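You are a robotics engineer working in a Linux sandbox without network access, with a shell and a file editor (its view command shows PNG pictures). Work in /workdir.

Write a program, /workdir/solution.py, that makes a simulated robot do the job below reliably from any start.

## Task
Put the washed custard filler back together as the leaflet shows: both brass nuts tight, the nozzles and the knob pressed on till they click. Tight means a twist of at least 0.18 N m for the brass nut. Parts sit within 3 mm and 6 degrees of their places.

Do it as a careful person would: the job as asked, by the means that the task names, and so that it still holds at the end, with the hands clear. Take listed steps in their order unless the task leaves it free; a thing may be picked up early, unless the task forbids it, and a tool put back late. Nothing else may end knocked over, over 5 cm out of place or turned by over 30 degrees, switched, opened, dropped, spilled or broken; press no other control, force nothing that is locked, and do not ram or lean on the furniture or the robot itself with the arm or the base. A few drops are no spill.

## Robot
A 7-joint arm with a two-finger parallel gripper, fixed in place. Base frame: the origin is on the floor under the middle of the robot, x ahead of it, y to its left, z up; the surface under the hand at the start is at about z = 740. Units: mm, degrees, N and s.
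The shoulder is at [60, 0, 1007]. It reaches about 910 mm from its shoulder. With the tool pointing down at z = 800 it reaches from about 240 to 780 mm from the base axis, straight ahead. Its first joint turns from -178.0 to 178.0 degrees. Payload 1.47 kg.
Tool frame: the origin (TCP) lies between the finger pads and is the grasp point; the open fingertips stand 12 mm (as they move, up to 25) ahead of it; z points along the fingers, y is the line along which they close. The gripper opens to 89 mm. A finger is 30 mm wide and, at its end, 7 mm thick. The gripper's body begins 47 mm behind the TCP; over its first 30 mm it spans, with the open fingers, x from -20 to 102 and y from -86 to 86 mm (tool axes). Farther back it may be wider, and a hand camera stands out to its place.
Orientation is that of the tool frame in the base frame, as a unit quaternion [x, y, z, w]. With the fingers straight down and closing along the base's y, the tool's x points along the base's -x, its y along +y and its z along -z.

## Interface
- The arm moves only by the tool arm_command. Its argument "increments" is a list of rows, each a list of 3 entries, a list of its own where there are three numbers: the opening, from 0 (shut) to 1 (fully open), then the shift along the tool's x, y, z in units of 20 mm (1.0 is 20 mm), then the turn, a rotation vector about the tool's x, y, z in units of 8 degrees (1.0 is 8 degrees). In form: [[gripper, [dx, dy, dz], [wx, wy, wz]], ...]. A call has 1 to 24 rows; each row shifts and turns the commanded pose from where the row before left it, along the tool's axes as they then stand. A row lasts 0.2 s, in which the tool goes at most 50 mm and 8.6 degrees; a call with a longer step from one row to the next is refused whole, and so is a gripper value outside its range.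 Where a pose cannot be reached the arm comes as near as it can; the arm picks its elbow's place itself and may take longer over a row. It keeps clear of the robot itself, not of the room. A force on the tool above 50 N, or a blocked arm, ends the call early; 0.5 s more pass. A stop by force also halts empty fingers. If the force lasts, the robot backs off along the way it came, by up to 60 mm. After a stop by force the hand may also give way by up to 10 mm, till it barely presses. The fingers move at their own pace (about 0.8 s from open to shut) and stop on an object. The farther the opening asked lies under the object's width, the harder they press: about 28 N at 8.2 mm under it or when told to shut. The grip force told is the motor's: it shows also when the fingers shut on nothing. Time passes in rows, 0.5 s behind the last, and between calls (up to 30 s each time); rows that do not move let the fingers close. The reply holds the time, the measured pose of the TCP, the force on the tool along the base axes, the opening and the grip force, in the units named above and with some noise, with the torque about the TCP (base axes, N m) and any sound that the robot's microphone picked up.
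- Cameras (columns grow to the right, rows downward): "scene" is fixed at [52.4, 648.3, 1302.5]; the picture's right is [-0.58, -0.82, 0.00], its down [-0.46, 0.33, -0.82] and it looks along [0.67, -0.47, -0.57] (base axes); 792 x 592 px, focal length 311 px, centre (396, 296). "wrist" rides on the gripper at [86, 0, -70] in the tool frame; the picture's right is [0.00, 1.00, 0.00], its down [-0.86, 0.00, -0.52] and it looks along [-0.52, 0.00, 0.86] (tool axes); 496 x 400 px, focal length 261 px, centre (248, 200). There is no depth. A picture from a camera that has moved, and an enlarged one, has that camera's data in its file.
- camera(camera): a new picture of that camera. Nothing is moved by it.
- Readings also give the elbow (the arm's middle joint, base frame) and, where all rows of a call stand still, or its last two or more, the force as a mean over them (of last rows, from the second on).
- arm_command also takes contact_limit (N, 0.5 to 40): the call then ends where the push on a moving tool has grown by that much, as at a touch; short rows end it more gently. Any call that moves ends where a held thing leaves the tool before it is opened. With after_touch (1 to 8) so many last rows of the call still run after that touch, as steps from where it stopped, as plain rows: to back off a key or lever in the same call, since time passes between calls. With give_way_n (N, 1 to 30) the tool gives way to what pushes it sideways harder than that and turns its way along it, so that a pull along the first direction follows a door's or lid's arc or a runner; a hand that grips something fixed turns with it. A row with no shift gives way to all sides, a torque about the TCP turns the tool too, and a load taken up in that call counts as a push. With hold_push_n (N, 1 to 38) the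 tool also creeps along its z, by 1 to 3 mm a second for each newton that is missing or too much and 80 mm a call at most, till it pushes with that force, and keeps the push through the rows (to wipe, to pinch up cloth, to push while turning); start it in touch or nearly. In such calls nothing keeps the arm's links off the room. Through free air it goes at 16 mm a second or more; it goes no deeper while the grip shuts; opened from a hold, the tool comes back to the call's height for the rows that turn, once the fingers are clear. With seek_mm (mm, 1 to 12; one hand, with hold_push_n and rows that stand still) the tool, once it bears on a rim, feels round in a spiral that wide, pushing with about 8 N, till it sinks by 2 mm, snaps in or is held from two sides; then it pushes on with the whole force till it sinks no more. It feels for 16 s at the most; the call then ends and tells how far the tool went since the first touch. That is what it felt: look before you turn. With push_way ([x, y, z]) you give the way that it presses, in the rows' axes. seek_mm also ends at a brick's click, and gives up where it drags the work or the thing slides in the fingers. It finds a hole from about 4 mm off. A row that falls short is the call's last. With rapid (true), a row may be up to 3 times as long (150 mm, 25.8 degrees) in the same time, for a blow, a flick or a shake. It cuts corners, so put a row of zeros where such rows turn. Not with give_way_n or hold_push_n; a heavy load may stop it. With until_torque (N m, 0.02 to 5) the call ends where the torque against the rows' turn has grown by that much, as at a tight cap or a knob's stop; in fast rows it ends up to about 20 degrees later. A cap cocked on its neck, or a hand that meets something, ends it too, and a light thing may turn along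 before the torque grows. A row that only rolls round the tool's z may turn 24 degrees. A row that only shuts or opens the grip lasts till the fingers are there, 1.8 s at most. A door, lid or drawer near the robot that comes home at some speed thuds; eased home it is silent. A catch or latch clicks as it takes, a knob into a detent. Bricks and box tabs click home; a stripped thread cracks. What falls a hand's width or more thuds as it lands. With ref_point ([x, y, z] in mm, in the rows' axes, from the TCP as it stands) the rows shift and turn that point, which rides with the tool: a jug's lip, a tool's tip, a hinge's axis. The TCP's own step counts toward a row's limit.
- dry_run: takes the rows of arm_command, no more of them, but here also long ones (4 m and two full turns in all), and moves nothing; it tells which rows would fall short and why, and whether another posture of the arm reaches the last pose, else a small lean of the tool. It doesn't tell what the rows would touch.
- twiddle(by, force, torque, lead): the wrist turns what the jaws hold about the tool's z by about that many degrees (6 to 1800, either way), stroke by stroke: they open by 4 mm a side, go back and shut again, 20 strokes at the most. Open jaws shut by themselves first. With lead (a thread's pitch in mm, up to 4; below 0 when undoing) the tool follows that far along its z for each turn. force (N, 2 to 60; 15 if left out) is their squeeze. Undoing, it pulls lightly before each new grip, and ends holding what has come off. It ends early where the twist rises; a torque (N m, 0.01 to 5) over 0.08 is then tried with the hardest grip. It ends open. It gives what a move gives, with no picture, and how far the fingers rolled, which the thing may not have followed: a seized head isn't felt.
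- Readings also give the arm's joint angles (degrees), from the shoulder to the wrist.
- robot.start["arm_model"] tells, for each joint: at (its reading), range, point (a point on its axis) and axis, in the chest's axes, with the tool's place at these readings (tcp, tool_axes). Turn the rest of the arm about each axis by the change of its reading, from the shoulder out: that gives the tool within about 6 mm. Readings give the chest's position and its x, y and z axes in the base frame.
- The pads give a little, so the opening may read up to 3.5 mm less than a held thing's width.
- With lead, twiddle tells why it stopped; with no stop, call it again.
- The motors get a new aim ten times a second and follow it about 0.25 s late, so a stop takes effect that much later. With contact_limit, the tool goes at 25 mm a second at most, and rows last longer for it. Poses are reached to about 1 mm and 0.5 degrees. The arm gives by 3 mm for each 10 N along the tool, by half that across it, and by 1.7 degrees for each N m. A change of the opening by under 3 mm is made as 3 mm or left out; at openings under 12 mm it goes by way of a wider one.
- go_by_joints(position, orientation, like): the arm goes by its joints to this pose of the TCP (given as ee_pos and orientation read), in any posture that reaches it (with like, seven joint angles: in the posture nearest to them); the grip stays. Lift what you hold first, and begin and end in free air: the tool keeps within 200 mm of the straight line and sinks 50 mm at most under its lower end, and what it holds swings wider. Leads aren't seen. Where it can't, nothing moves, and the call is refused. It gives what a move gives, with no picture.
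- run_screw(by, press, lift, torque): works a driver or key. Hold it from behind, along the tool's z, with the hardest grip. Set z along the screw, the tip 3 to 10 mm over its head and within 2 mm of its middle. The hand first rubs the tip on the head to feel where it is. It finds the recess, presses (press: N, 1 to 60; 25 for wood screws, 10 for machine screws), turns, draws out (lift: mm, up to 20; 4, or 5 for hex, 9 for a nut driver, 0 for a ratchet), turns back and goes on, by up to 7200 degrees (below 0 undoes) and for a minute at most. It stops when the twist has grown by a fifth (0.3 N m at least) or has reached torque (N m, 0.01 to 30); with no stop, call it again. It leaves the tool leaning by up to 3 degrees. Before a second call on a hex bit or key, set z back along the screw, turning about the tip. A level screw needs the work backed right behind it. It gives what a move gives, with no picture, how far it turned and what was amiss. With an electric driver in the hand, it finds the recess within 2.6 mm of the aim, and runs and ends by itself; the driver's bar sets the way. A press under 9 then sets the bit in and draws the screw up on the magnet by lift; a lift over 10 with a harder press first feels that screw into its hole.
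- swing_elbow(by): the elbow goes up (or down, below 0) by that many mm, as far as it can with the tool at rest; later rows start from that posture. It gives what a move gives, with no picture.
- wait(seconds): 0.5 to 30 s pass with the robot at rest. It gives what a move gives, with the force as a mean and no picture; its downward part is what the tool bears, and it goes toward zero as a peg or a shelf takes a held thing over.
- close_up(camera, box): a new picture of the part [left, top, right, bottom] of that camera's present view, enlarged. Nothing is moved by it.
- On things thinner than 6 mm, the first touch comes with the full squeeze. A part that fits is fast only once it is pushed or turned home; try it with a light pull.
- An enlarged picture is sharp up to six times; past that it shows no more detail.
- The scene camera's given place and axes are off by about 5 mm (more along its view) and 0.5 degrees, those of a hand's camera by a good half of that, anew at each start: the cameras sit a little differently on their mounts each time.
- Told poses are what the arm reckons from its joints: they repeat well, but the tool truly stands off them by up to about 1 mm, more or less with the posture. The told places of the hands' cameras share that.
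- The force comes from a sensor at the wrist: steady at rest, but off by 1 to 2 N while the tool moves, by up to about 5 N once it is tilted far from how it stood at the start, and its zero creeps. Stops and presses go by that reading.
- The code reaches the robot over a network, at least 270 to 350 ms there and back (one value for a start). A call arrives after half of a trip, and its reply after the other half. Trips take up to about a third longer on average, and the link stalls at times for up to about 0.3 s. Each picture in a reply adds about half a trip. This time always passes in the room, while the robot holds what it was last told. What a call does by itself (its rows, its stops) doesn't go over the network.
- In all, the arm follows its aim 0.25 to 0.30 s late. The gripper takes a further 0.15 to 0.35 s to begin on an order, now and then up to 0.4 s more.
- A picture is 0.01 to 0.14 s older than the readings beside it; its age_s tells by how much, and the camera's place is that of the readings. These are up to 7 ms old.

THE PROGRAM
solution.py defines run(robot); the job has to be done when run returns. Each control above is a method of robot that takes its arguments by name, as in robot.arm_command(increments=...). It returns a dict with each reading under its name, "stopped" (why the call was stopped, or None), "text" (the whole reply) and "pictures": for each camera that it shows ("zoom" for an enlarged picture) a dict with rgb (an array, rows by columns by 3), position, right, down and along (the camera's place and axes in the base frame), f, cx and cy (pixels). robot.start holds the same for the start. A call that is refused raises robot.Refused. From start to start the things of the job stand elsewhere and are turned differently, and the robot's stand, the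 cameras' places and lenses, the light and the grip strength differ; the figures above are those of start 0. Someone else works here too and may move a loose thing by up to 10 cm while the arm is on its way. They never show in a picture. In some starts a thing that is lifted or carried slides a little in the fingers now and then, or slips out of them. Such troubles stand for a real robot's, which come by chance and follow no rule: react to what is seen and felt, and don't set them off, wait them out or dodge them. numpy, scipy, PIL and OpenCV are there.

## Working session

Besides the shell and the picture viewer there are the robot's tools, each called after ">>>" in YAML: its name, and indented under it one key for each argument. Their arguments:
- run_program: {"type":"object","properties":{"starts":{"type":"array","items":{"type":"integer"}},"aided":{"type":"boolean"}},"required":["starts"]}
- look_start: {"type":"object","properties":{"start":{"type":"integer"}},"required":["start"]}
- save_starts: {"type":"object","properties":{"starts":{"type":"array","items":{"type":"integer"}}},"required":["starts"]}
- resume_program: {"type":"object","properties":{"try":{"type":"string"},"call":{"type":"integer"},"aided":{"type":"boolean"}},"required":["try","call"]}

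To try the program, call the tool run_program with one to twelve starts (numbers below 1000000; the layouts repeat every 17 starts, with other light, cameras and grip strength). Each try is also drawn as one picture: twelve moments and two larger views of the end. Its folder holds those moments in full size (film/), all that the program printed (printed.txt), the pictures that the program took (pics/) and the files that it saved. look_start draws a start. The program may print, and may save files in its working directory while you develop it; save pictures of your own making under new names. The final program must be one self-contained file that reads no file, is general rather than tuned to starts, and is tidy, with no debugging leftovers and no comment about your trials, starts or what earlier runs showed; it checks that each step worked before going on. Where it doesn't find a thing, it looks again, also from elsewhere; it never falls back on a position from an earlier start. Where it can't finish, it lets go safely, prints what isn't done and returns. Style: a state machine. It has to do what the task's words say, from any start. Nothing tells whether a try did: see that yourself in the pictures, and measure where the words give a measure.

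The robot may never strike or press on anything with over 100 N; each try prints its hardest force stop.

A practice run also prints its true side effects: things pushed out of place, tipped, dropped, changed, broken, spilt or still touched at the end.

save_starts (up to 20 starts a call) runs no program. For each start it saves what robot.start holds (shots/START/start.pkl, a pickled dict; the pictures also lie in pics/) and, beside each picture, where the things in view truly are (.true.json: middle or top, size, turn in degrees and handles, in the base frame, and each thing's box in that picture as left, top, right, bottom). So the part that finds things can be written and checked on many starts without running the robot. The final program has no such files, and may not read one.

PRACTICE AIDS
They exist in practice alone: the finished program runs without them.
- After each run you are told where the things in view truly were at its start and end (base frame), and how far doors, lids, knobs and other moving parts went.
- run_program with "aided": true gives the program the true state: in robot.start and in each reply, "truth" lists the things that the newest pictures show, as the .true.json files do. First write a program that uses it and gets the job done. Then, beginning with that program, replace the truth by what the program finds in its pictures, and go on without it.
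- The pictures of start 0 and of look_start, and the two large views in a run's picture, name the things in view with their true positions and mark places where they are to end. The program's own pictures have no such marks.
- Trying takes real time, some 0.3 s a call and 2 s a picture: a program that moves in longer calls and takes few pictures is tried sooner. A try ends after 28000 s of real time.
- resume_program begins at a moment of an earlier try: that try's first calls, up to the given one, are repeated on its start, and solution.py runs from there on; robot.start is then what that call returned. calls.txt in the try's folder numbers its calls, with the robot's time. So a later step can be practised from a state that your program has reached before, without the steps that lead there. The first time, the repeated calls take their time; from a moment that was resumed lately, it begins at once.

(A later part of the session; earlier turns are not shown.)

```bash
cd /workdir && cat src/40_fit.py && cat src/70_arm.py
```

```text
# ---------------------------------------------------------------- pictures and model fitting

class View:
    """One picture with its camera pose and the things that block it, as (shape, pose) pairs."""

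    def __init__(self, picture, correction=np.eye(4), screens=()):
        self.told = shift(*picture["position"])
        axes = np.column_stack([picture["right"], picture["down"], picture["along"]])
        self.told[:3, :3] = Rotation.from_matrix(axes).as_matrix()
        self.pose = self.told @ correction
        self.focal = float(picture["f"])
        self.centre = np.array([picture["cx"], picture["cy"]], float) - 0.5
        self.rgb = np.asarray(picture["rgb"], np.float32)
        self.size = np.array(self.rgb.shape[1::-1])
        self.tone = 16 * np.sqrt(cv2.GaussianBlur(self.rgb, (0, 0), 0.8) + 12)
        self.screens = list(screens)
        self.colours = {}

    @property
    def eye(self):
        return self.pose[:3, 3]

    def depth(self, points):
        return (points - self.eye) @ self.pose[:3, 2]

    def project(self, points):
        local = carry(inverse(self.pose), points)
        return self.centre + self.focal * local[..., :2] / np.maximum(local[..., 2:], 1.0)

    def project_shifted(self, points, offsets):
        """The pixels of the points, one row for each offset."""
        local = np.float32(carry(inverse(self.pose), points)) + np.float32(offsets @ self.pose[:3, :3])[:, None]
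        return np.float32(self.centre) + local[..., :2] * (self.focal / np.maximum(local[..., 2:], 1))

    def contains(self, pixels, border=3):
        return np.all((pixels > border) & (pixels < self.size - 1 - border), axis=-1)

    def sees(self, points, others=()):
        free = self.contains(self.project(points)) & (self.depth(points) > 20)
        for blockers, margin in ((self.screens, 2.0), (others, 0.6)):
            for shape, pose in blockers:
                back = inverse(pose)
                free[free] = ~shape.hides(carry(back, points[free]), carry(back, self.eye), margin)
        return free

    def open_area(self, others=()):
        """1 where the picture is not blocked by the hand or by one of the other things, else 0."""
        area = np.ones(self.rgb.shape[:2], np.float32)
        area[int(max(0, self.centre[1] + 0.68 * self.focal)):] = 0
        for shape, pose in [*self.screens, *others]:
            for solid in shape.solids:
                points = carry(pose, solid.edges[::3, 0])
                pixels = self.project(points[self.depth(points) > 20])
                if len(pixels):
                    cv2.fillConvexPoly(area, cv2.convexHull(pixels.astype(np.int32)), 0)
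        return cv2.erode(area, np.ones((5, 5)), borderValue=0)

    def colour(self, name):
        """How well each pixel shows a colour (0 to 1), judged against the wood of the table."""
        if name not in self.colours:
            red, green, blue = np.moveaxis(np.log(cv2.GaussianBlur(self.rgb, (0, 0), 0.7) + 8), 2, 0)
            tint = np.stack([green, red - green, blue - green], axis=-1)
            woody = (red - blue > 0.5) & (np.abs(red - green - 0.33) < 0.13) & (red > 4.25)
            wood = np.median(tint[woody], axis=0) if woody.mean() > 0.03 else (4.9, 0.27, -0.47)
            light, warm, cool = np.moveaxis(tint - np.float32(wood), 2, 0)
            grey = ramp(cool - warm, 0.25, 0.45) * ramp(cool - warm, 1.2, 1.0)
            steel = np.maximum(ramp(warm, -0.04, -0.14), ramp(light, -0.5, -0.9))
            pale_brass = ramp(light, 0.1, 0.3) * ramp(warm, -0.08, -0.16) * ramp(cool, 0.35, 0.2)
            bare = np.minimum(ramp(np.hypot(1.5 * warm, cool), 0.3, 0.12), ramp(light, -0.9, -0.5))
            colours = {"wood": bare, "steel": steel, "grey": grey,
                       "light": grey * ramp(light, -0.25, 0.1), "dark": grey * ramp(light, -0.1, -0.35),
                       "red": ramp(warm, 0.35, 0.55) * ramp(cool, -0.25, -0.05), "blue": ramp(cool - warm, 0.95, 1.2),
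                       "brass": np.maximum(ramp(cool, -0.12, -0.3), pale_brass)}
            self.colours = {name: colours[name]}
        return self.colours[name]


def ramp(values, zero, one):
    return np.clip((values - zero) / (one - zero), 0, 1)


def sample(image, pixels):
    return cv2.remap(image, pixels.astype(np.float32), None, cv2.INTER_LINEAR, borderMode=cv2.BORDER_REPLICATE)


class Trace:
    """The contours of a shape in one view, and the picture's edges that lie across them."""

    def __init__(self, view, shape, pose, others=(), whole=False):
        edges, _ = shape.contours(carry(inverse(pose), view.eye))
        seen = np.ones(len(edges), bool) if whole else view.sees(carry(pose, edges[:, 0]), others)
        self.view, self.edges, self.visible = view, edges[seen], seen.sum() / max(len(seen), 1)

    def place(self, pose):
        self.points = carry(pose, self.edges[:, 0])
        self.pixels = self.view.project(self.points)
        self.along = unit(self.view.project(carry(pose, self.edges[:, 0] + 0.1 * self.edges[:, 1])) - self.pixels)
        self.across = self.along[:, ::-1] * (1, -1)
        self.scale = self.view.focal / self.view.depth(self.points)

    def scan(self, pose, reach):
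        """Find the edges within `reach` mm on either side of each contour point."""
        self.place(pose)
        half = int(np.clip(reach * np.median(self.scale), 3, 45)) + 2
        steps = np.arange(-half, half + 1.0)
        line = self.pixels[:, None] + steps[:, None] * self.across[:, None]
        left, middle, right = (sample(self.view.tone, line + k * self.along[:, None]) for k in (-1.5, 0, 1.5))
        mean = (left + middle + right) / 3
        slope = length(mean[:, 2:] - mean[:, :-2]) / 2
        slant = length(right - left)[:, 2:-2] / 3
        a, b, c = slope[:, :-2], slope[:, 1:-1], slope[:, 2:]
        peak = (b >= a) & (b > c)
        self.offsets = steps[2:-2] + np.where(peak, (a - c) / np.minimum(2 * (a - 2 * b + c), -1e-6), 0)
        self.strength = peak * b ** 2 / (b ** 2 + 4.0 ** 2 + 4 * slant ** 2)
        self.merit = self.strength * (b / (b + 20))

    def match(self, pose, tolerance):
        """The offset (pixels) from each contour point to its best edge, and the weight of that match."""
        moved = np.sum((self.view.project(carry(pose, self.edges[:, 0])) - self.pixels) * self.across, axis=1)
        gaps = self.offsets - moved[:, None]
        closeness = np.exp(-0.5 * (gaps / np.maximum(tolerance * self.scale, 0.8)[:, None]) ** 2)
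        best = np.arange(len(gaps)), np.argmax(self.merit * closeness, axis=1)
        return gaps[best], self.strength[best] * closeness[best]

    def jacobian(self, pivot):
        """Pixels across the contour for each mm of shift and each degree of turn about the pivot."""
        slope = np.sum(self.across * (self.pixels - self.view.centre), axis=1) / self.view.focal
        push = with_z(self.across, -slope) @ self.view.pose[:3, :3].T * self.scale[:, None]
        return np.hstack([push, np.radians(np.cross(self.points - pivot, push))])


class Fit:
    """A shape's pose drawn onto the edges in some views.

    `spread` is how far the guess may be off: three shifts and three turns along the axes of `frame`.
    `visible` is the share of the contour points that is in view, `score` the share of those that found an edge."""

    def __init__(self, views, shape, guess, spread, reach=5.0, others=(), frame=np.eye(4)):
        self.pose, self.score, self.count, self.visible, self.traces = guess, 0.0, 0, 0.0, []
        axes = np.kron(np.eye(2), frame[:3, :3])
        prior = axes @ np.diag(np.asarray(spread, float) ** -2) @ axes.T
        for tolerance in [t for t in (8, 5, 3, 2, 1.2, 0.7, 0.4, 0.25) if t <= 0.6 * reach]:
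            if not self.traces or tolerance in (3, 0.7):
                traces = [Trace(view, shape, self.pose, others) for view in views]
                self.traces = [t for t in traces if len(t.edges) >= 12]
                if not self.traces:
                    return
            for trace in self.traces:
                trace.scan(self.pose, 2.5 * tolerance)
            for _ in range(5):
                self.improve(shape, guess, prior, tolerance)
        weights = np.concatenate([trace.match(self.pose, 0.4)[1] for trace in self.traces])
        self.score, self.count = float(weights.mean()), len(weights)
        self.visible = sum(trace.visible for trace in self.traces) / len(views)

    def improve(self, shape, guess, prior, tolerance):
        pivot = carry(self.pose, shape.middle)
        strayed = np.append(pivot - carry(guess, shape.middle), rotvec(self.pose @ inverse(guess)))
        matrix, vector = prior.copy(), -prior @ strayed
        for trace in self.traces:
            gaps, weights = trace.match(self.pose, tolerance)
            rows = trace.jacobian(pivot)
            weights = weights / (2 * np.maximum(tolerance * trace.scale, 0.8)) ** 2
            matrix += rows.T @ (rows * weights[:, None])
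            vector += rows.T @ (gaps * weights)
        step = np.linalg.solve(matrix, vector)
        self.pose = shift(*step[:3]) @ about(pivot, turn(*step[3:])) @ self.pose


def calibrate(views, shape, pose):
    """The hand camera's true place on its mount, from views of one upright thing at several rolls."""
    correction = np.eye(4)
    prior = np.diag(np.array([50, 50, 0.01, 0.01, 0.01, 20, 4, 4, 4, 0.4, 0.4, 0.4]) ** -2.0)
    matches = []
    for view in views:
        fit = Fit([view], shape, pose, (5, 5, 5, 0.5, 0.5, 3), reach=9)
        for trace in fit.traces:
            trace.scan(fit.pose, 1.0)
            gaps, weights = trace.match(fit.pose, 0.3)
            matches.append((trace, trace.pixels + gaps[:, None] * trace.across, weights))
    for _ in range(4):
        matrix = prior.copy()
        vector = -prior @ np.concatenate([np.zeros(6), correction[:3, 3], rotvec(correction)])
        for trace, found, weights in matches:
            trace.place(pose)
            camera = -trace.jacobian(trace.view.eye) @ np.kron(np.eye(2), trace.view.pose[:3, :3])
            rows = np.hstack([trace.jacobian(pose[:3, 3]), camera])
            matrix += rows.T @ (rows * weights[:, None]) / 25
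            vector += rows.T @ (np.sum((found - trace.pixels) * trace.across, axis=1) * weights) / 25
        step = np.linalg.solve(matrix, vector)
        pose = shift(*step[:3]) @ about(pose[:3, 3], turn(*step[3:6])) @ pose
        correction = correction @ shift(*step[6:9]) @ turn(*step[9:])
        for view in views:
            view.pose = view.told @ correction
    return correction, pose

# ---------------------------------------------------------------- the arm

def wrist(tool):
    """Where the middle of the wrist is at a tool pose: behind the hand, and off its axis toward the shoulder."""
    axis = tool[:3, 2]
    flange = tool[:3, 3] - 247 * axis - SHOULDER
    return SHOULDER + flange - 76 * unit(flange - axis * (flange @ axis))


def stretch(tool):
    return length(wrist(tool) - SHOULDER)


def within_reach(tool):
    """The pose drawn in toward the robot as far as the arm's length asks."""
    inward = unit((SHOULDER - tool[:3, 3]) * (1, 1, 0))
    for _ in range(4):
        tool = shift(*inward * max(0, stretch(tool) - LONGEST_STRETCH)) @ tool
    return tool


def rows_needed(a, b, stride=44.0):
    step = inverse(a) @ b
    return max(length(step[:3, 3]) / stride, length(rotvec(step)) / 7.4)


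def subdivide(pose_at, stride=44.0):
    """Poses along a curve over 0..1, close enough together for the arm's rows."""
    count = max(1, int(np.ceil(rows_needed(pose_at(0), pose_at(1), stride))))
    while True:
        poses = [pose_at(i / count) for i in range(count + 1)]
        if all(rows_needed(a, b, stride) <= 1.001 for a, b in zip(poses, poses[1:])):
            return poses[1:]
        count += 1


def straight(a, b, stride=44.0):
    return subdivide(lambda share: blend(a, b, share), stride)


class Arm:
    """The robot. `pose` is the tool's measured pose and `aim` the commanded one, from which the rows count."""

    def __init__(self, robot):
        self.robot, self.correction, self.opening = robot, np.eye(4), FULL_OPENING
        self.clicks = 0
        self.read(robot.start)
        self.lens = View(robot.start["pictures"]["wrist"])
        self.mounts = [inverse(self.pose) @ self.lens.told]
        self.lens.pose = self.mounts[0]

    def read(self, reply):
        self.pose = self.aim = shift(*reply["ee_pos"])
        self.pose[:3, :3] = Rotation.from_quat(reply["orientation"]).as_matrix()
        self.width, self.stopped, self.text = reply["gripper_width"], reply["stopped"], reply["text"]
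        self.clicks += any(sound in self.text.partition("heard:")[2].split("\n")[0] for sound in ("snap", "click"))
        self.joints = np.array(reply["joint angles"], float)
        return not self.stopped and "out of reach" not in self.text

    def rows(self, poses):
        steps = [inverse(a) @ b for a, b in zip([self.aim, *poses], poses)]
        return [[self.opening / FULL_OPENING, *np.round([step[:3, 3] / 20, rotvec(step) / 8], 5).tolist()]
                for step in steps]

    def can_follow(self, poses):
        return "fall short" not in self.robot.dry_run(increments=self.rows(poses[::-len(poses) // 24][::-1]))["text"]

    def twisted(self):
        """Whether the elbow or the wrist has wandered far out of line with the tool."""
        return abs(self.joints[2]) > 60 or abs(self.joints[4]) > 90

    def unwind(self):
        """Bring the arm back in line with the tool, in steps that keep the tool steady."""
        bearing, *_, roll = to_polar(self.pose)
        place, orientation = self.pose[:3, 3].tolist(), Rotation.from_matrix(self.pose[:3, :3]).as_quat().tolist()
        for joints in np.linspace(self.joints, [bearing, 0, 0, 100, 0, 70, -roll], 4)[1:]:
            with contextlib.suppress(self.robot.Refused):
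                self.read(self.robot.go_by_joints(position=place, orientation=orientation, like=joints.tolist()))

    def follow(self, poses, **options):
        """Go through the poses, one to a row. False if something stopped the arm."""
        for first in range(0, len(poses), 24):
            ends = poses[first:first + 24]
            if not self.read(self.robot.arm_command(increments=self.rows(ends), **options)):
                return False
            if "hold_push_n" not in options and rows_needed(ends[-1], self.pose, 10) < 0.3:
                self.aim = blend(ends[-1], self.pose, 0.2)
        return True

    def line(self, goal, stride=25.0, **options):
        return self.follow(straight(self.aim, goal, stride), **options)

    def stand(self, rows=2, **options):
        return self.follow([self.aim] * rows, **options)

    def open(self, opening):
        self.opening = float(np.clip(opening, 0, FULL_OPENING))
        return self.stand(3)

    def look(self, points=None, margin=15.0):
        """A picture from the hand, enlarged to show the points with a margin (mm) round them."""
        picture = None
        if points is not None:
            local = carry(inverse(self.pose), points)
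            pixels = self.lens.project(local).clip(0, self.lens.size)
            border = margin * self.lens.focal / max(self.lens.depth(local).mean(), 50)
            share = max(np.max((np.ptp(pixels, axis=0) + 2 * border) / self.lens.size), 1 / 5)
            if share < 0.9:
                half = share * self.lens.size / 2
                middle = np.clip((pixels.min(axis=0) + pixels.max(axis=0)) / 2, half + 1, self.lens.size - half - 1)
                box = np.append(middle - half, middle + half).tolist()
                picture = self.robot.close_up(camera="wrist", box=box)["pictures"]["zoom"]
        picture = picture or self.robot.camera(camera="wrist")["pictures"]["wrist"]
        view = View(picture, self.correction)
        self.mounts.append(inverse(self.pose) @ view.told)
        self.lens.pose = blend(self.lens.pose, self.mounts[-1], 1 / (len(self.mounts) - 1))
        self.pose = view.told @ inverse(self.lens.pose)
        view.screens = fingers(self.pose, self.width)
        return view
```

```bash
cd /workdir && cat src/80_plan.py; grep -n "LODGINGS" -A8 src/30_parts.py; cat dev/t_fake.py; cat dev/inject3.py
```

```text
# ---------------------------------------------------------------- planning

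NO_PLAN = np.inf, None, None


def lowest(tool, opening, load=None):
    """The height of the lowest point of the hand and what it holds. The hand's body is given 6 mm more room."""
    bodies = fingers(tool, opening) + knuckles(tool, opening) + ([(load[0], tool @ load[1])] if load else [])
    return min(bottom(PALM, tool) - 6, *[carry(pose, shape.skin)[:, 2].min() for shape, pose in bodies])


def clearance(tool, opening, obstacles, enough=30.0, load=None):
    """The room (mm) round the hand and what it holds."""
    depth = lowest(tool, opening, load) - TABLE
    room = enough if depth > 0 else min(depth, enough)
    for body in ((PALM, tool), (WRIST, shift(*wrist(tool)))):
        room = gap(body, obstacles, room + 6) - 6
    for body in fingers(tool, opening) + knuckles(tool, opening) + ([(load[0], tool @ load[1])] if load else []):
        room = gap(body, obstacles, room)
    return room


def awkwardness(tool):
    """What a tool pose costs the arm: by its stretch, its roll and its lean."""
    _, radius, _, lean_x, lean_y, roll = to_polar(tool)
    reach = stretch(tool)
    if not SHORTEST_STRETCH < reach < LONGEST_STRETCH or radius < 200 or np.hypot(lean_x, lean_y) > 65:
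        return np.inf
    return (max(0, reach - 605, 210 - reach) / 10 + (roll / 130) ** 2 + max(0, abs(roll) - 150) / 20
            + abs(lean_x) / 60 + max(0, lean_y) / 40)


def tightness(tools, opening, obstacles, least=0.8):
    """What the nearness of other things costs on a way in."""
    room = 10.0
    for tool in tools:
        room = clearance(tool, opening, obstacles, room)
        if room < least:
            return np.inf
    return 6 / max(room, 0.5) - 0.6


def raised(tool, height):
    return within_reach(shift(z=height) @ tool)


def in_the_clear(tool, opening, obstacles, load=None):
    """The pose raised until there is ample room round the hand."""
    while tool[2, 3] < TABLE + 400 and clearance(tool, opening, obstacles, 50, load) < 50:
        tool = raised(tool, 20)
    return tool


def elbow_room(arm, obstacles, load=None):
    """A pose near by at which the upper arm stands upright, so that the arm can change its posture freely."""
    bearing, _, height, *attitude = to_polar(arm.pose)
    polar = [bearing, 500, height + 60, *attitude] if load else [bearing, 500, TABLE + 350, 0, 0, 0]
    return in_the_clear(within_reach(from_polar(polar)), arm.width, obstacles, load)


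def way_in(tool, kind):
    """The poses by which the hand comes to a grip on a kind of part: over it, just before it, and at it."""
    before = tool @ shift(z=-kind.stand_off)
    return [raised(before, 55), before, tool]


def cheapest(plans):
    return min(plans, key=lambda plan: plan[0], default=NO_PLAN)


def plan_put(world, thing, grip, goals, limit=np.inf):
    """The cheapest of the goals at which a thing in this grip can be let go, as (cost, grip, goal)."""
    for cost, goal in sorted(((awkwardness(goal @ grip.tool), goal) for goal in goals), key=lambda put: put[0]):
        if cost >= limit:
            break
        tool = goal @ grip.tool
        tools = [raised(tool, 2), raised(goal @ shift(z=30) @ grip.tool, 5), *way_in(tool, thing.kind)[:2]]
        squeeze = tightness(tools, grip.opening, world.obstacles(thing), grip.least_room)
        if squeeze < np.inf:
            return cost + squeeze / 4, grip, goal
    return NO_PLAN


def usable_grips(world, thing, holds, ignored=()):
    """The grips by which a thing can be taken from where it lies, as (cost, grip) with the cheapest first."""
    picks, obstacles = [], world.obstacles(thing, *ignored)
    for grip in holds:
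        tool = thing.pose @ grip.tool
        cost = grip.cost + awkwardness(tool)
        if cost < np.inf:
            picks.append((cost + tightness(way_in(tool, thing.kind)[::-1], grip.opening, obstacles), grip))
    return sorted((pick for pick in picks if pick[0] < np.inf), key=lambda pick: pick[0])


def plan_transfer(world, thing, picks, goals):
    """The cheapest of the picks that serves to bring a thing to one of the goals, as (cost, grip, goal)."""
    best = NO_PLAN
    for cost, grip in picks:
        if cost < best[0]:
            more, _, goal = plan_put(world, thing, grip, goals, best[0] - cost)
            best = cheapest([best, (cost + more, grip, goal)])
    return best


def plan_direct(world, thing, picks, goals):
    return plan_transfer(world, thing, [(cost, grip) for cost, grip in picks if grip.carries], goals)


def plan_detour(world, thing, picks, goals=(), blocked=()):
    """A transfer to a place on the table.

    From there the thing can go on to one of the `goals`, or the hand gets at one of the `blocked` things."""
    kind, lying, plans = thing.kind, thing.pose, []
    level = kind.levelled(lying)
    for place in world.vacancies(thing):
        for yaw in range(0, 360, 30):
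            thing.pose = shift(*place) @ turn(z=yaw) @ level
            if gap(thing.body, world.obstacles(thing) + world.supports) > 12:
                cost, grip, rest = plan_transfer(world, thing, picks, [thing.pose])
                if goals and cost < cheapest(plans)[0]:
                    handy = [hold for hold in kind.grips if stretch(thing.pose @ hold.tool) < LONGEST_STRETCH - 25]
                    cost += plan_direct(world, thing, usable_grips(world, thing, handy), goals)[0]
                if blocked and cost < cheapest(plans)[0]:
                    cost += min(cheapest(usable_grips(world, other, other.kind.grips))[0] for other in blocked)
                plans.append((cost + length(rotvec(thing.pose @ inverse(lying))) / 300, grip, rest))
        thing.pose = lying
        if cheapest(plans)[0] < np.inf:
            return cheapest(plans)
    return NO_PLAN


def plan_righting(world, thing, picks):
    """A transfer that turns a tumbled thing as near to upright as the hand can, and ends just above the table."""
    kind, shape, options = thing.kind, thing.kind.shape, []
    tools = [turn(*lean) @ turn(x=180) for lean in lattice(60, 10)]
    ups = np.array([tool[2, :3] for tool in tools])
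    hand_depths = functools.cache(lambda opening: np.array([lowest(tool, opening) for tool in tools]))
    for cost, grip in picks:
        tilts = np.degrees(np.arccos(np.clip(ups @ grip.hold[:3, :3] @ kind.ups.T, -1, 1).max(axis=1)))
        falls = np.maximum((ups @ carry(grip.hold, shape.skin).T).min(axis=1) - hand_depths(grip.opening) + 4, 0)
        costs = cost + (tilts / 20) ** 2 + falls / 3
        best = costs.argmin()
        options.append((costs[best], grip, shift(z=falls[best]) @ grounded(shape, tools[best] @ grip.hold)))
    places, obstacles = world.vacancies(thing), world.obstacles(thing) + world.supports
    for cost, grip, pose in sorted(options, key=lambda option: option[0])[:12]:
        for place in places:
            rests = [shift(*place) @ turn(z=yaw) @ pose for yaw in range(0, 360, 30)]
            rests = [rest for rest in rests if gap((shape, rest), obstacles) > 20]
            rest = plan_put(world, thing, grip.shut(grip.hold), rests)[2]
            if rest is not None:
                return cost, grip, rest
    return NO_PLAN


def plan_clearing(world, thing, untried):
    """A transfer that takes a neighbour out of the fingers' way, and that neighbour."""
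    others = world.neighbours(thing)
    for count, other in enumerate(others[:3], 1):
        if usable_grips(world, thing, untried(thing.kind.grips), others[:count]):
            picks = usable_grips(world, other, untried(other.kind.grips))
            return *plan_detour(world, other, picks, blocked=[thing]), other
    return *NO_PLAN, thing


def plan_drag(world, thing):
    """A stroke in which the shut fingertips slide a hemmed-in thing to a roomier place, as (cost, touch, where to)."""
    shape, skin, obstacles = thing.kind.shape, thing.skin, world.obstacles(thing) + world.supports
    cramped, border, strokes = gap(thing.body, obstacles, 45), min(50, world.inset(thing.middle) - 3), []
    for way in with_z(arc(1, steps=24), 0):
        for distance in range(10, 161, 10):
            rest = shift(*distance * way) @ thing.pose
            room = gap((shape, rest), obstacles, 45)
            if room < min(cramped, 2) - 2 or world.inset(thing.middle + distance * way) < border:
                break
            strokes += [(distance / 8 - room, rest)] * bool(room > cramped + 4)
    frames = [inverse(thing.pose) @ shift(*top) @ turn(z=yaw) @ turn(x=180)
              for top in spaced(skin[skin[:, 2] > skin[:, 2].max() - 2], 7) for yaw in range(0, 360, 20)]
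    touches = [Grip(frame @ shift(14 * np.sign(lean)), 0, 0, lean, cost=length(frame[:3, 3] - shape.middle) / 10,
                    gape=0, carries=False) for frame in frames for lean in (0, 25, -25)]
    picks = usable_grips(world, thing, touches)
    for _, rest in sorted(strokes, key=lambda stroke: stroke[0])[:40]:
        for cost, touch in picks[:40]:
            tools = straight(thing.pose @ touch.tool, rest @ touch.tool, 12) + way_in(rest @ touch.tool, thing.kind)
            if awkwardness(tools[-1]) + tightness(tools, 0, obstacles) < np.inf:
                return cost, touch, rest
    return NO_PLAN


def plan_pick(world, thing, goals, failed):
    """Plans as (cost, grip, where to, what is taken), from the plainest on.

    They take a thing straight to a goal or by a detour, make room for the fingers, right it, or slide it free."""
    def untried(holds):
        return [grip for grip in holds if grip not in failed]

    picks = usable_grips(world, thing, untried(thing.kind.grips))
    yield *plan_direct(world, thing, picks, goals), thing
    yield (*plan_detour(world, thing, picks, goals), thing) if picks else plan_clearing(world, thing, untried)
    for cost, grip in usable_grips(world, thing, untried(thing.kind.pinches)):
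        if clearance(thing.pose @ grip.tool, grip.opening - 3, [thing.body]) > 0:
            picks.append((cost, grip))
    yield *plan_righting(world, thing, picks), thing
    yield *plan_drag(world, thing), thing


def plan_route(arm, goal, obstacles, load=None):
    """Poses that take the hand up, round the robot's axis and down to a goal. A load is carried as low as it can be."""
    start, end = to_polar(arm.aim), to_polar(goal)
    start[5] = wrap(start[5] + arm.joints[6]) - arm.joints[6]
    stages = [start, np.append(start[:3] + 0.3 * (end - start)[:3], end[3:]), end] if load else [start, end]
    opening = max(arm.width, arm.opening)
    ends = [(tool, clearance(tool, opening, obstacles, 28, load)) for tool in (arm.pose, goal)]
    floor = min(TABLE + 25, *[lowest(tool, opening, load) for tool, _ in ends]) - 3

    def lack(tool, wanted):
        wanted = min(wanted, *[room - 3 + 0.25 * length((tool - at)[:3, 3]) for at, room in ends])
        return max(wanted - clearance(tool, opening, obstacles, wanted, load), floor - lowest(tool, opening, load))

    def leg(a, b):
        return subdivide(lambda share: within_reach(from_polar(a + share * (b - a)))) if np.abs(a - b).max() > 0.1 else []

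    def sunk(tool):
        while tool[2, 3] > min(start[2], end[2]) + 6 and lack(shift(z=-10) @ tool, 15) < 1:
            tool = shift(z=-10) @ tool
        return tool[2, 3]

    def under_way(tool):
        return all(rows_needed(shift(z=(at - tool)[2, 3]) @ tool, at) > 0.4 for at, _ in ends)

    routes = []
    for rise, radius in ((0, 900), (25, 900), (50, 900), (90, 900), (40, 480), (140, 900), (130, 480), (260, 420)):
        vias = [np.array([p[0], min(p[1], radius), max(start[2], end[2]) + rise, *p[3:]]) for p in stages]
        route = [tool for a, b in zip([start, *vias], [*vias, end]) for tool in leg(a, b)]
        routes.append((max([0] + [lack(tool, 25) for tool in route]) + len(routes), route))
        if cheapest(routes)[0] < len(routes):
            break
    route = cheapest(routes)[1]
    across = list(filter(under_way, route))
    if not load or not across:
        return route
    heights = np.array([start[2], *map(sunk, across), end[2]])
    heights = np.minimum(np.maximum.accumulate(heights), np.maximum.accumulate(heights[::-1])[::-1])
    low = stairs([shift(z=height - tool[2, 3]) @ tool for height, tool in zip(heights, [arm.aim, *across, goal])])
    return low if all(lack(tool, 8) < 2 for tool in low) else route


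def stairs(tools):
    """Poses that join the given ones, climbing before going on and going on before coming down."""
    poses = []
    for a, b in zip(tools, tools[1:]):
        climb = b[2, 3] - a[2, 3]
        corners = [shift(z=climb - 10) @ a] if climb > 15 else [shift(z=-climb - 10) @ b] if climb < -15 else []
        for near, far in zip([a, *corners], [*corners, b]):
            poses += straight(near, far, 47)
    return poses

263:LODGINGS = {kind: [shift(x, y) @ grounded(kind.shape, turn(x=roll))
264-                   for x in range(-48, 49, 8) for y in (-13, -8, 8, 13) for roll in (78, 90, 102)]
265-            for kind in (WEAR_PLATE, GASKET)}
266:LODGINGS[FOLLOWER] = [shift(z=length(tilt) / 3) @ turn(*tilt) for tilt in lattice(40, 8)]
267-
268-
"""Logic test: kinematic fake robot, oracle vision, random troubles.  t_fake.py LAYOUT SEED TROUBLE"""
exec(open('/workdir/dev/env.py').read())
import traceback
cv2.setNumThreads(1)
def trial(L,seed,trouble,verbose=False):
    rng=np.random.default_rng(seed); W=world_of(L); TW=world_of(L); true=TW.things
    S=dict(held=None,hold=None,calls=0,pics=0,notes=[],state='')
    class R:
        class Refused(Exception): pass
        start=pickle.load(open(f'/workdir/shots/{L}/start.pkl','rb'))
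        def reply(s,stop=None,text=''):
            S['calls']+=1
            return dict(ee_pos=s.pose[:3,3].tolist(),orientation=Rotation.from_matrix(s.pose[:3,:3]).as_quat().tolist(),gripper_width=s.w,stopped=stop,text=text,contact_force=[0,0,0],**{'joint angles':[0]*6+[-s.roll]})
        def drop(s):
            t=S['held']; S['held']=None; tumble(t,t.middle,40)
        def arm_command(s,increments,contact_limit=None,hold_push_n=None,**k):
            assert 1<=len(increments)<=24
            for g,d,w in increments:
                assert 0<=g<=1 and length(np.array(d))*20<=50 and (length(np.array(w))*8<=8.6 or (abs(w[0])+abs(w[1])+length(np.array(d))<1e-9 and abs(w[2])*8<=24)),(g,d,w)
                new=s.pose@shift(*np.array(d)*20)@turn(*np.array(w)*8)
                if S['held'] is not None and contact_limit and job.engaged(new@S['hold']) and job.off_seat(new@S['hold'])[0]<min(job.step.firm,job.off_seat(s.pose@S['hold'])[0]):
                    ax=(job.host.pose@job.seat)[:3,2]; s.pose=shift(*ax*(job.step.firm-job.off_seat(new@S['hold'])[0]))@new; S['held'].pose=s.pose@S['hold']
                    return s.reply('touch')
                s.pose=new; s.roll+=wrap(to_polar(new)[5]-s.roll)
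                if abs(s.roll)>178: note('roll %.0f'%s.roll)
                if stretch(new)>645: note('stretch')
                want=g*FULL_OPENING
                if S['held'] is not None:
                    S['held'].pose=s.pose@S['hold']
                    if want>s.w: S['held']=None; s.w=want
                    elif S['state'] in('lift','carry') and rng.random()<trouble*0.02:
                        note('DROP'); s.drop(); s.w=0; return s.reply('the held thing left the tool')
                elif want<1 and s.w>1 and job.grip and S['state']!='press_down':
                    t=min(TW.all(job.thing.kind),key=lambda t:length(t.middle-job.thing.middle))
                    if length(t.middle-job.thing.middle)<5: S['held']=t; S['hold']=job.grip.hold.copy(); s.w=job.grip.width-0.5
                    else: s.w=0
                else: s.w=want
                if job.thing and S['state']!='press_down':
                    me=S['held'] or min(TW.all(job.thing.kind),key=lambda t:length(t.middle-job.thing.middle))
                    c=clearance(s.pose,s.w,TW.obstacles(me),3,(me.kind.shape,S['hold']) if S['held'] is not None and S['state'] in('carry','find_base') else None)
                    if c<-0.5: note('bump %.0f'%c)
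            text=''
            if hold_push_n and hold_push_n>=10 and job.step.kind in(KNOB,NOZZLE):
                text='heard: snap\n'
                if S['held'] is not None: s.pose=job.tool_for(0); S['held'].pose=s.pose@S['hold']
            return s.reply(None,text)
        def twiddle(s,**k):
            t=min(TW.all(NUT),key=lambda t:length(t.middle-s.pose[:3,3])); t.pose=job.host.pose@job.seat
            return s.reply(*['the twist at the wrist rose to the torque asked for']*2)
        def wait(s,**k): return s.reply()
        def dry_run(s,increments):
            assert 1<=len(increments)<=24
            return dict(text='would fall short' if rng.random()<0.03 else '')
        def go_by_joints(s,position,orientation,like):
            s.pose=shift(*position); s.pose[:3,:3]=Rotation.from_quat(orientation).as_matrix(); s.roll=-like[6]
            if S['held'] is not None: S['held'].pose=s.pose@S['hold']
            return s.reply()
    def note(m):
        m=f"{job.step.kind.name[-6:]}/{S['state']}:{m}"
        if not S['notes'] or S['notes'][-1].split(' ')[:-1]!=m.split(' ')[:-1] or ' ' not in m: S['notes'].append(m)
    def tumble(t,at,r):
        old=t.pose
        for i in range(400):
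            a=rng.uniform(0,6.3); d=rng.uniform(0.2,1)*(r+i/2)
            t.pose=shift(at[0]+d*np.cos(a),at[1]+d*np.sin(a),TABLE)@turn(z=rng.uniform(0,360))@t.kind.rests[rng.integers(len(t.kind.rests))]
            if gap(t.body,TW.obstacles(t)+TW.supports)>10 and (np.abs(carry(inverse(TW.table),t.middle)[:2])<(470,250)).all() and length(t.middle[:2])<800: return
        t.pose=old
    r=R(); job=Job(r); r.pose=job.arm.pose.copy(); r.w=88.9; r.roll=-job.arm.joints[6]; job.world=W
    def look(*a):
        S['pics']+=1; v=copy.copy(job.arm.lens); v.pose=r.pose@v.pose; v.screens=[]; return v
    job.arm.look=look
    def fit(self,views,shape,guess,spread,reach=5,*a):
        self.pose,self.score,self.count=guess,0.1,200
        for t in true:
            if t.kind.shape is shape:
                sp=t.kind.spins if t.kind.period else [turn(z=heading((inverse(t.pose)@guess)[:3,0]))]
                p=min((t.pose@x for x in sp),key=lambda p:length(rotvec(inverse(p)@guess)))
                if length(carry(p,shape.skin)-carry(guess,shape.skin)).max()<2*reach: self.pose,self.score=p,0.7
    Fit.__init__=fit
    def find(w,views,kind):
        for t in TW.all(kind):
            if all(length(t.middle-k.middle)>8 for k in w.all(kind)) and any(v.sees(t.middle[None])[0] for v in views): return Thing(kind,t.pose.copy(),2)
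    World.mosaic=lambda w,v:v; World.spot=find; World.hunt=lambda w,v,k:[t for t in [find(w,v,k)] if t]
    state=job.choose; out=[]
    globals()['print']=lambda *a: S['notes'].append('<'+' '.join(map(str,a))+'>')
    t0=time.process_time()
    try:
        while state:
            S['state']=state.__name__
            if S['state'] in('approach','pick') and rng.random()<trouble*0.15 and not job.engaged(job.thing.pose):
                t=min(TW.all(job.thing.kind),key=lambda t:length(t.middle-job.thing.middle)); tumble(t,t.middle,100); note('MOVE')
            state=job.advance(state)
    except Exception: S['notes'].append(traceback.format_exc()[-260:].replace('\n',' ').replace('^','').replace('~','').replace('  ',''))
    del globals()['print']
    return f"L{L} seed {seed} left {len(job.steps)} calls {S['calls']} pics {S['pics']} cpu {time.process_time()-t0:.0f} :: "+'; '.join(n for n in S['notes'] if verbose or not re.search('MOVE|DROP|not where it was|slipped out|assembled|left the tool',n))
import re
if __name__=='__main__':
    from multiprocessing import Pool
    Ls=eval(sys.argv[1]); seeds=eval(sys.argv[2])
    with Pool(2) as p:
        for o in p.starmap(trial,[(L,s,float(sys.argv[3]),'-v' in sys.argv) for L in Ls for s in seeds],1): print(o)
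import os,re
N=int(re.findall(r'\d+',os.getcwd())[-1]); rng=np.random.default_rng(N+7); mode={}; _follow,_rows,_insert=Arm.follow,Arm.rows,Job.insert; K=[None]
def how():
    n=len(job.steps)
    if n not in mode: mode[n]=rng.choice(['none','route','seat'],p=[0.45,0.3,0.25])
    return mode[n]
def rows(self,poses):
    r=_rows(self,poses)
    if K[0] is not None:
        for x in r[K[0]:]: x[0]=min(1,(job.grip.opening+4)/FULL_OPENING)
    return r
def follow(self,poses,**o):
    if _S['state']=='carry' and how()=='route' and rows_needed(poses[-1],job.tool_for(job.step.lead_in+18))<0.1:
        mode[len(job.steps)]='done'
        near=[i for i,p in enumerate(poses) if length((p-poses[-1])[:2,3])<170]; k=max(0,int(rng.choice(near))-1); a=max(0,k-6)
        if not _follow(self,poses[:a],**o): return False
        K[0]=k-a; _follow(self,poses[a:k+4],**o); K[0]=None
        log('INJECTED route drop',job.thing.kind.name,k,len(poses),'from seat',round(length((poses[k]-poses[-1])[:2,3])))
        self.open(job.grip.opening+4); self.open(0); self.stopped='injected route drop'
        return False
    return _follow(self,poses,**o)
def insert(self):
    if how()=='seat':
        mode[len(job.steps)]='done'; arm=self.arm
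        arm.line(shift(*rng.normal(0,1.2,2),0)@self.tool_for(self.step.lead_in+rng.uniform(4,18)),5)
        log('INJECTED seat drop',job.thing.kind.name)
        arm.open(self.grip.opening+4); arm.open(0); raise Setback('injected seat drop')
    return _insert(self)
Arm.follow,Arm.rows,Job.insert=follow,rows,insert
_give=Job.give_up
def give_up(self):
    _give(self)
    if self.step.kind in (KNOB,TRAY,ROTOR,NUT,NOZZLE,FOLLOWER):
        self.steps.pop(0); self.begin_step(); return self.choose
Job.give_up=give_up
_adv=Job.advance; T0=_time.time()
def advance(self,state):
    return None if _time.time()-T0>3900 else _adv(self,state)
Job.advance=advance
```

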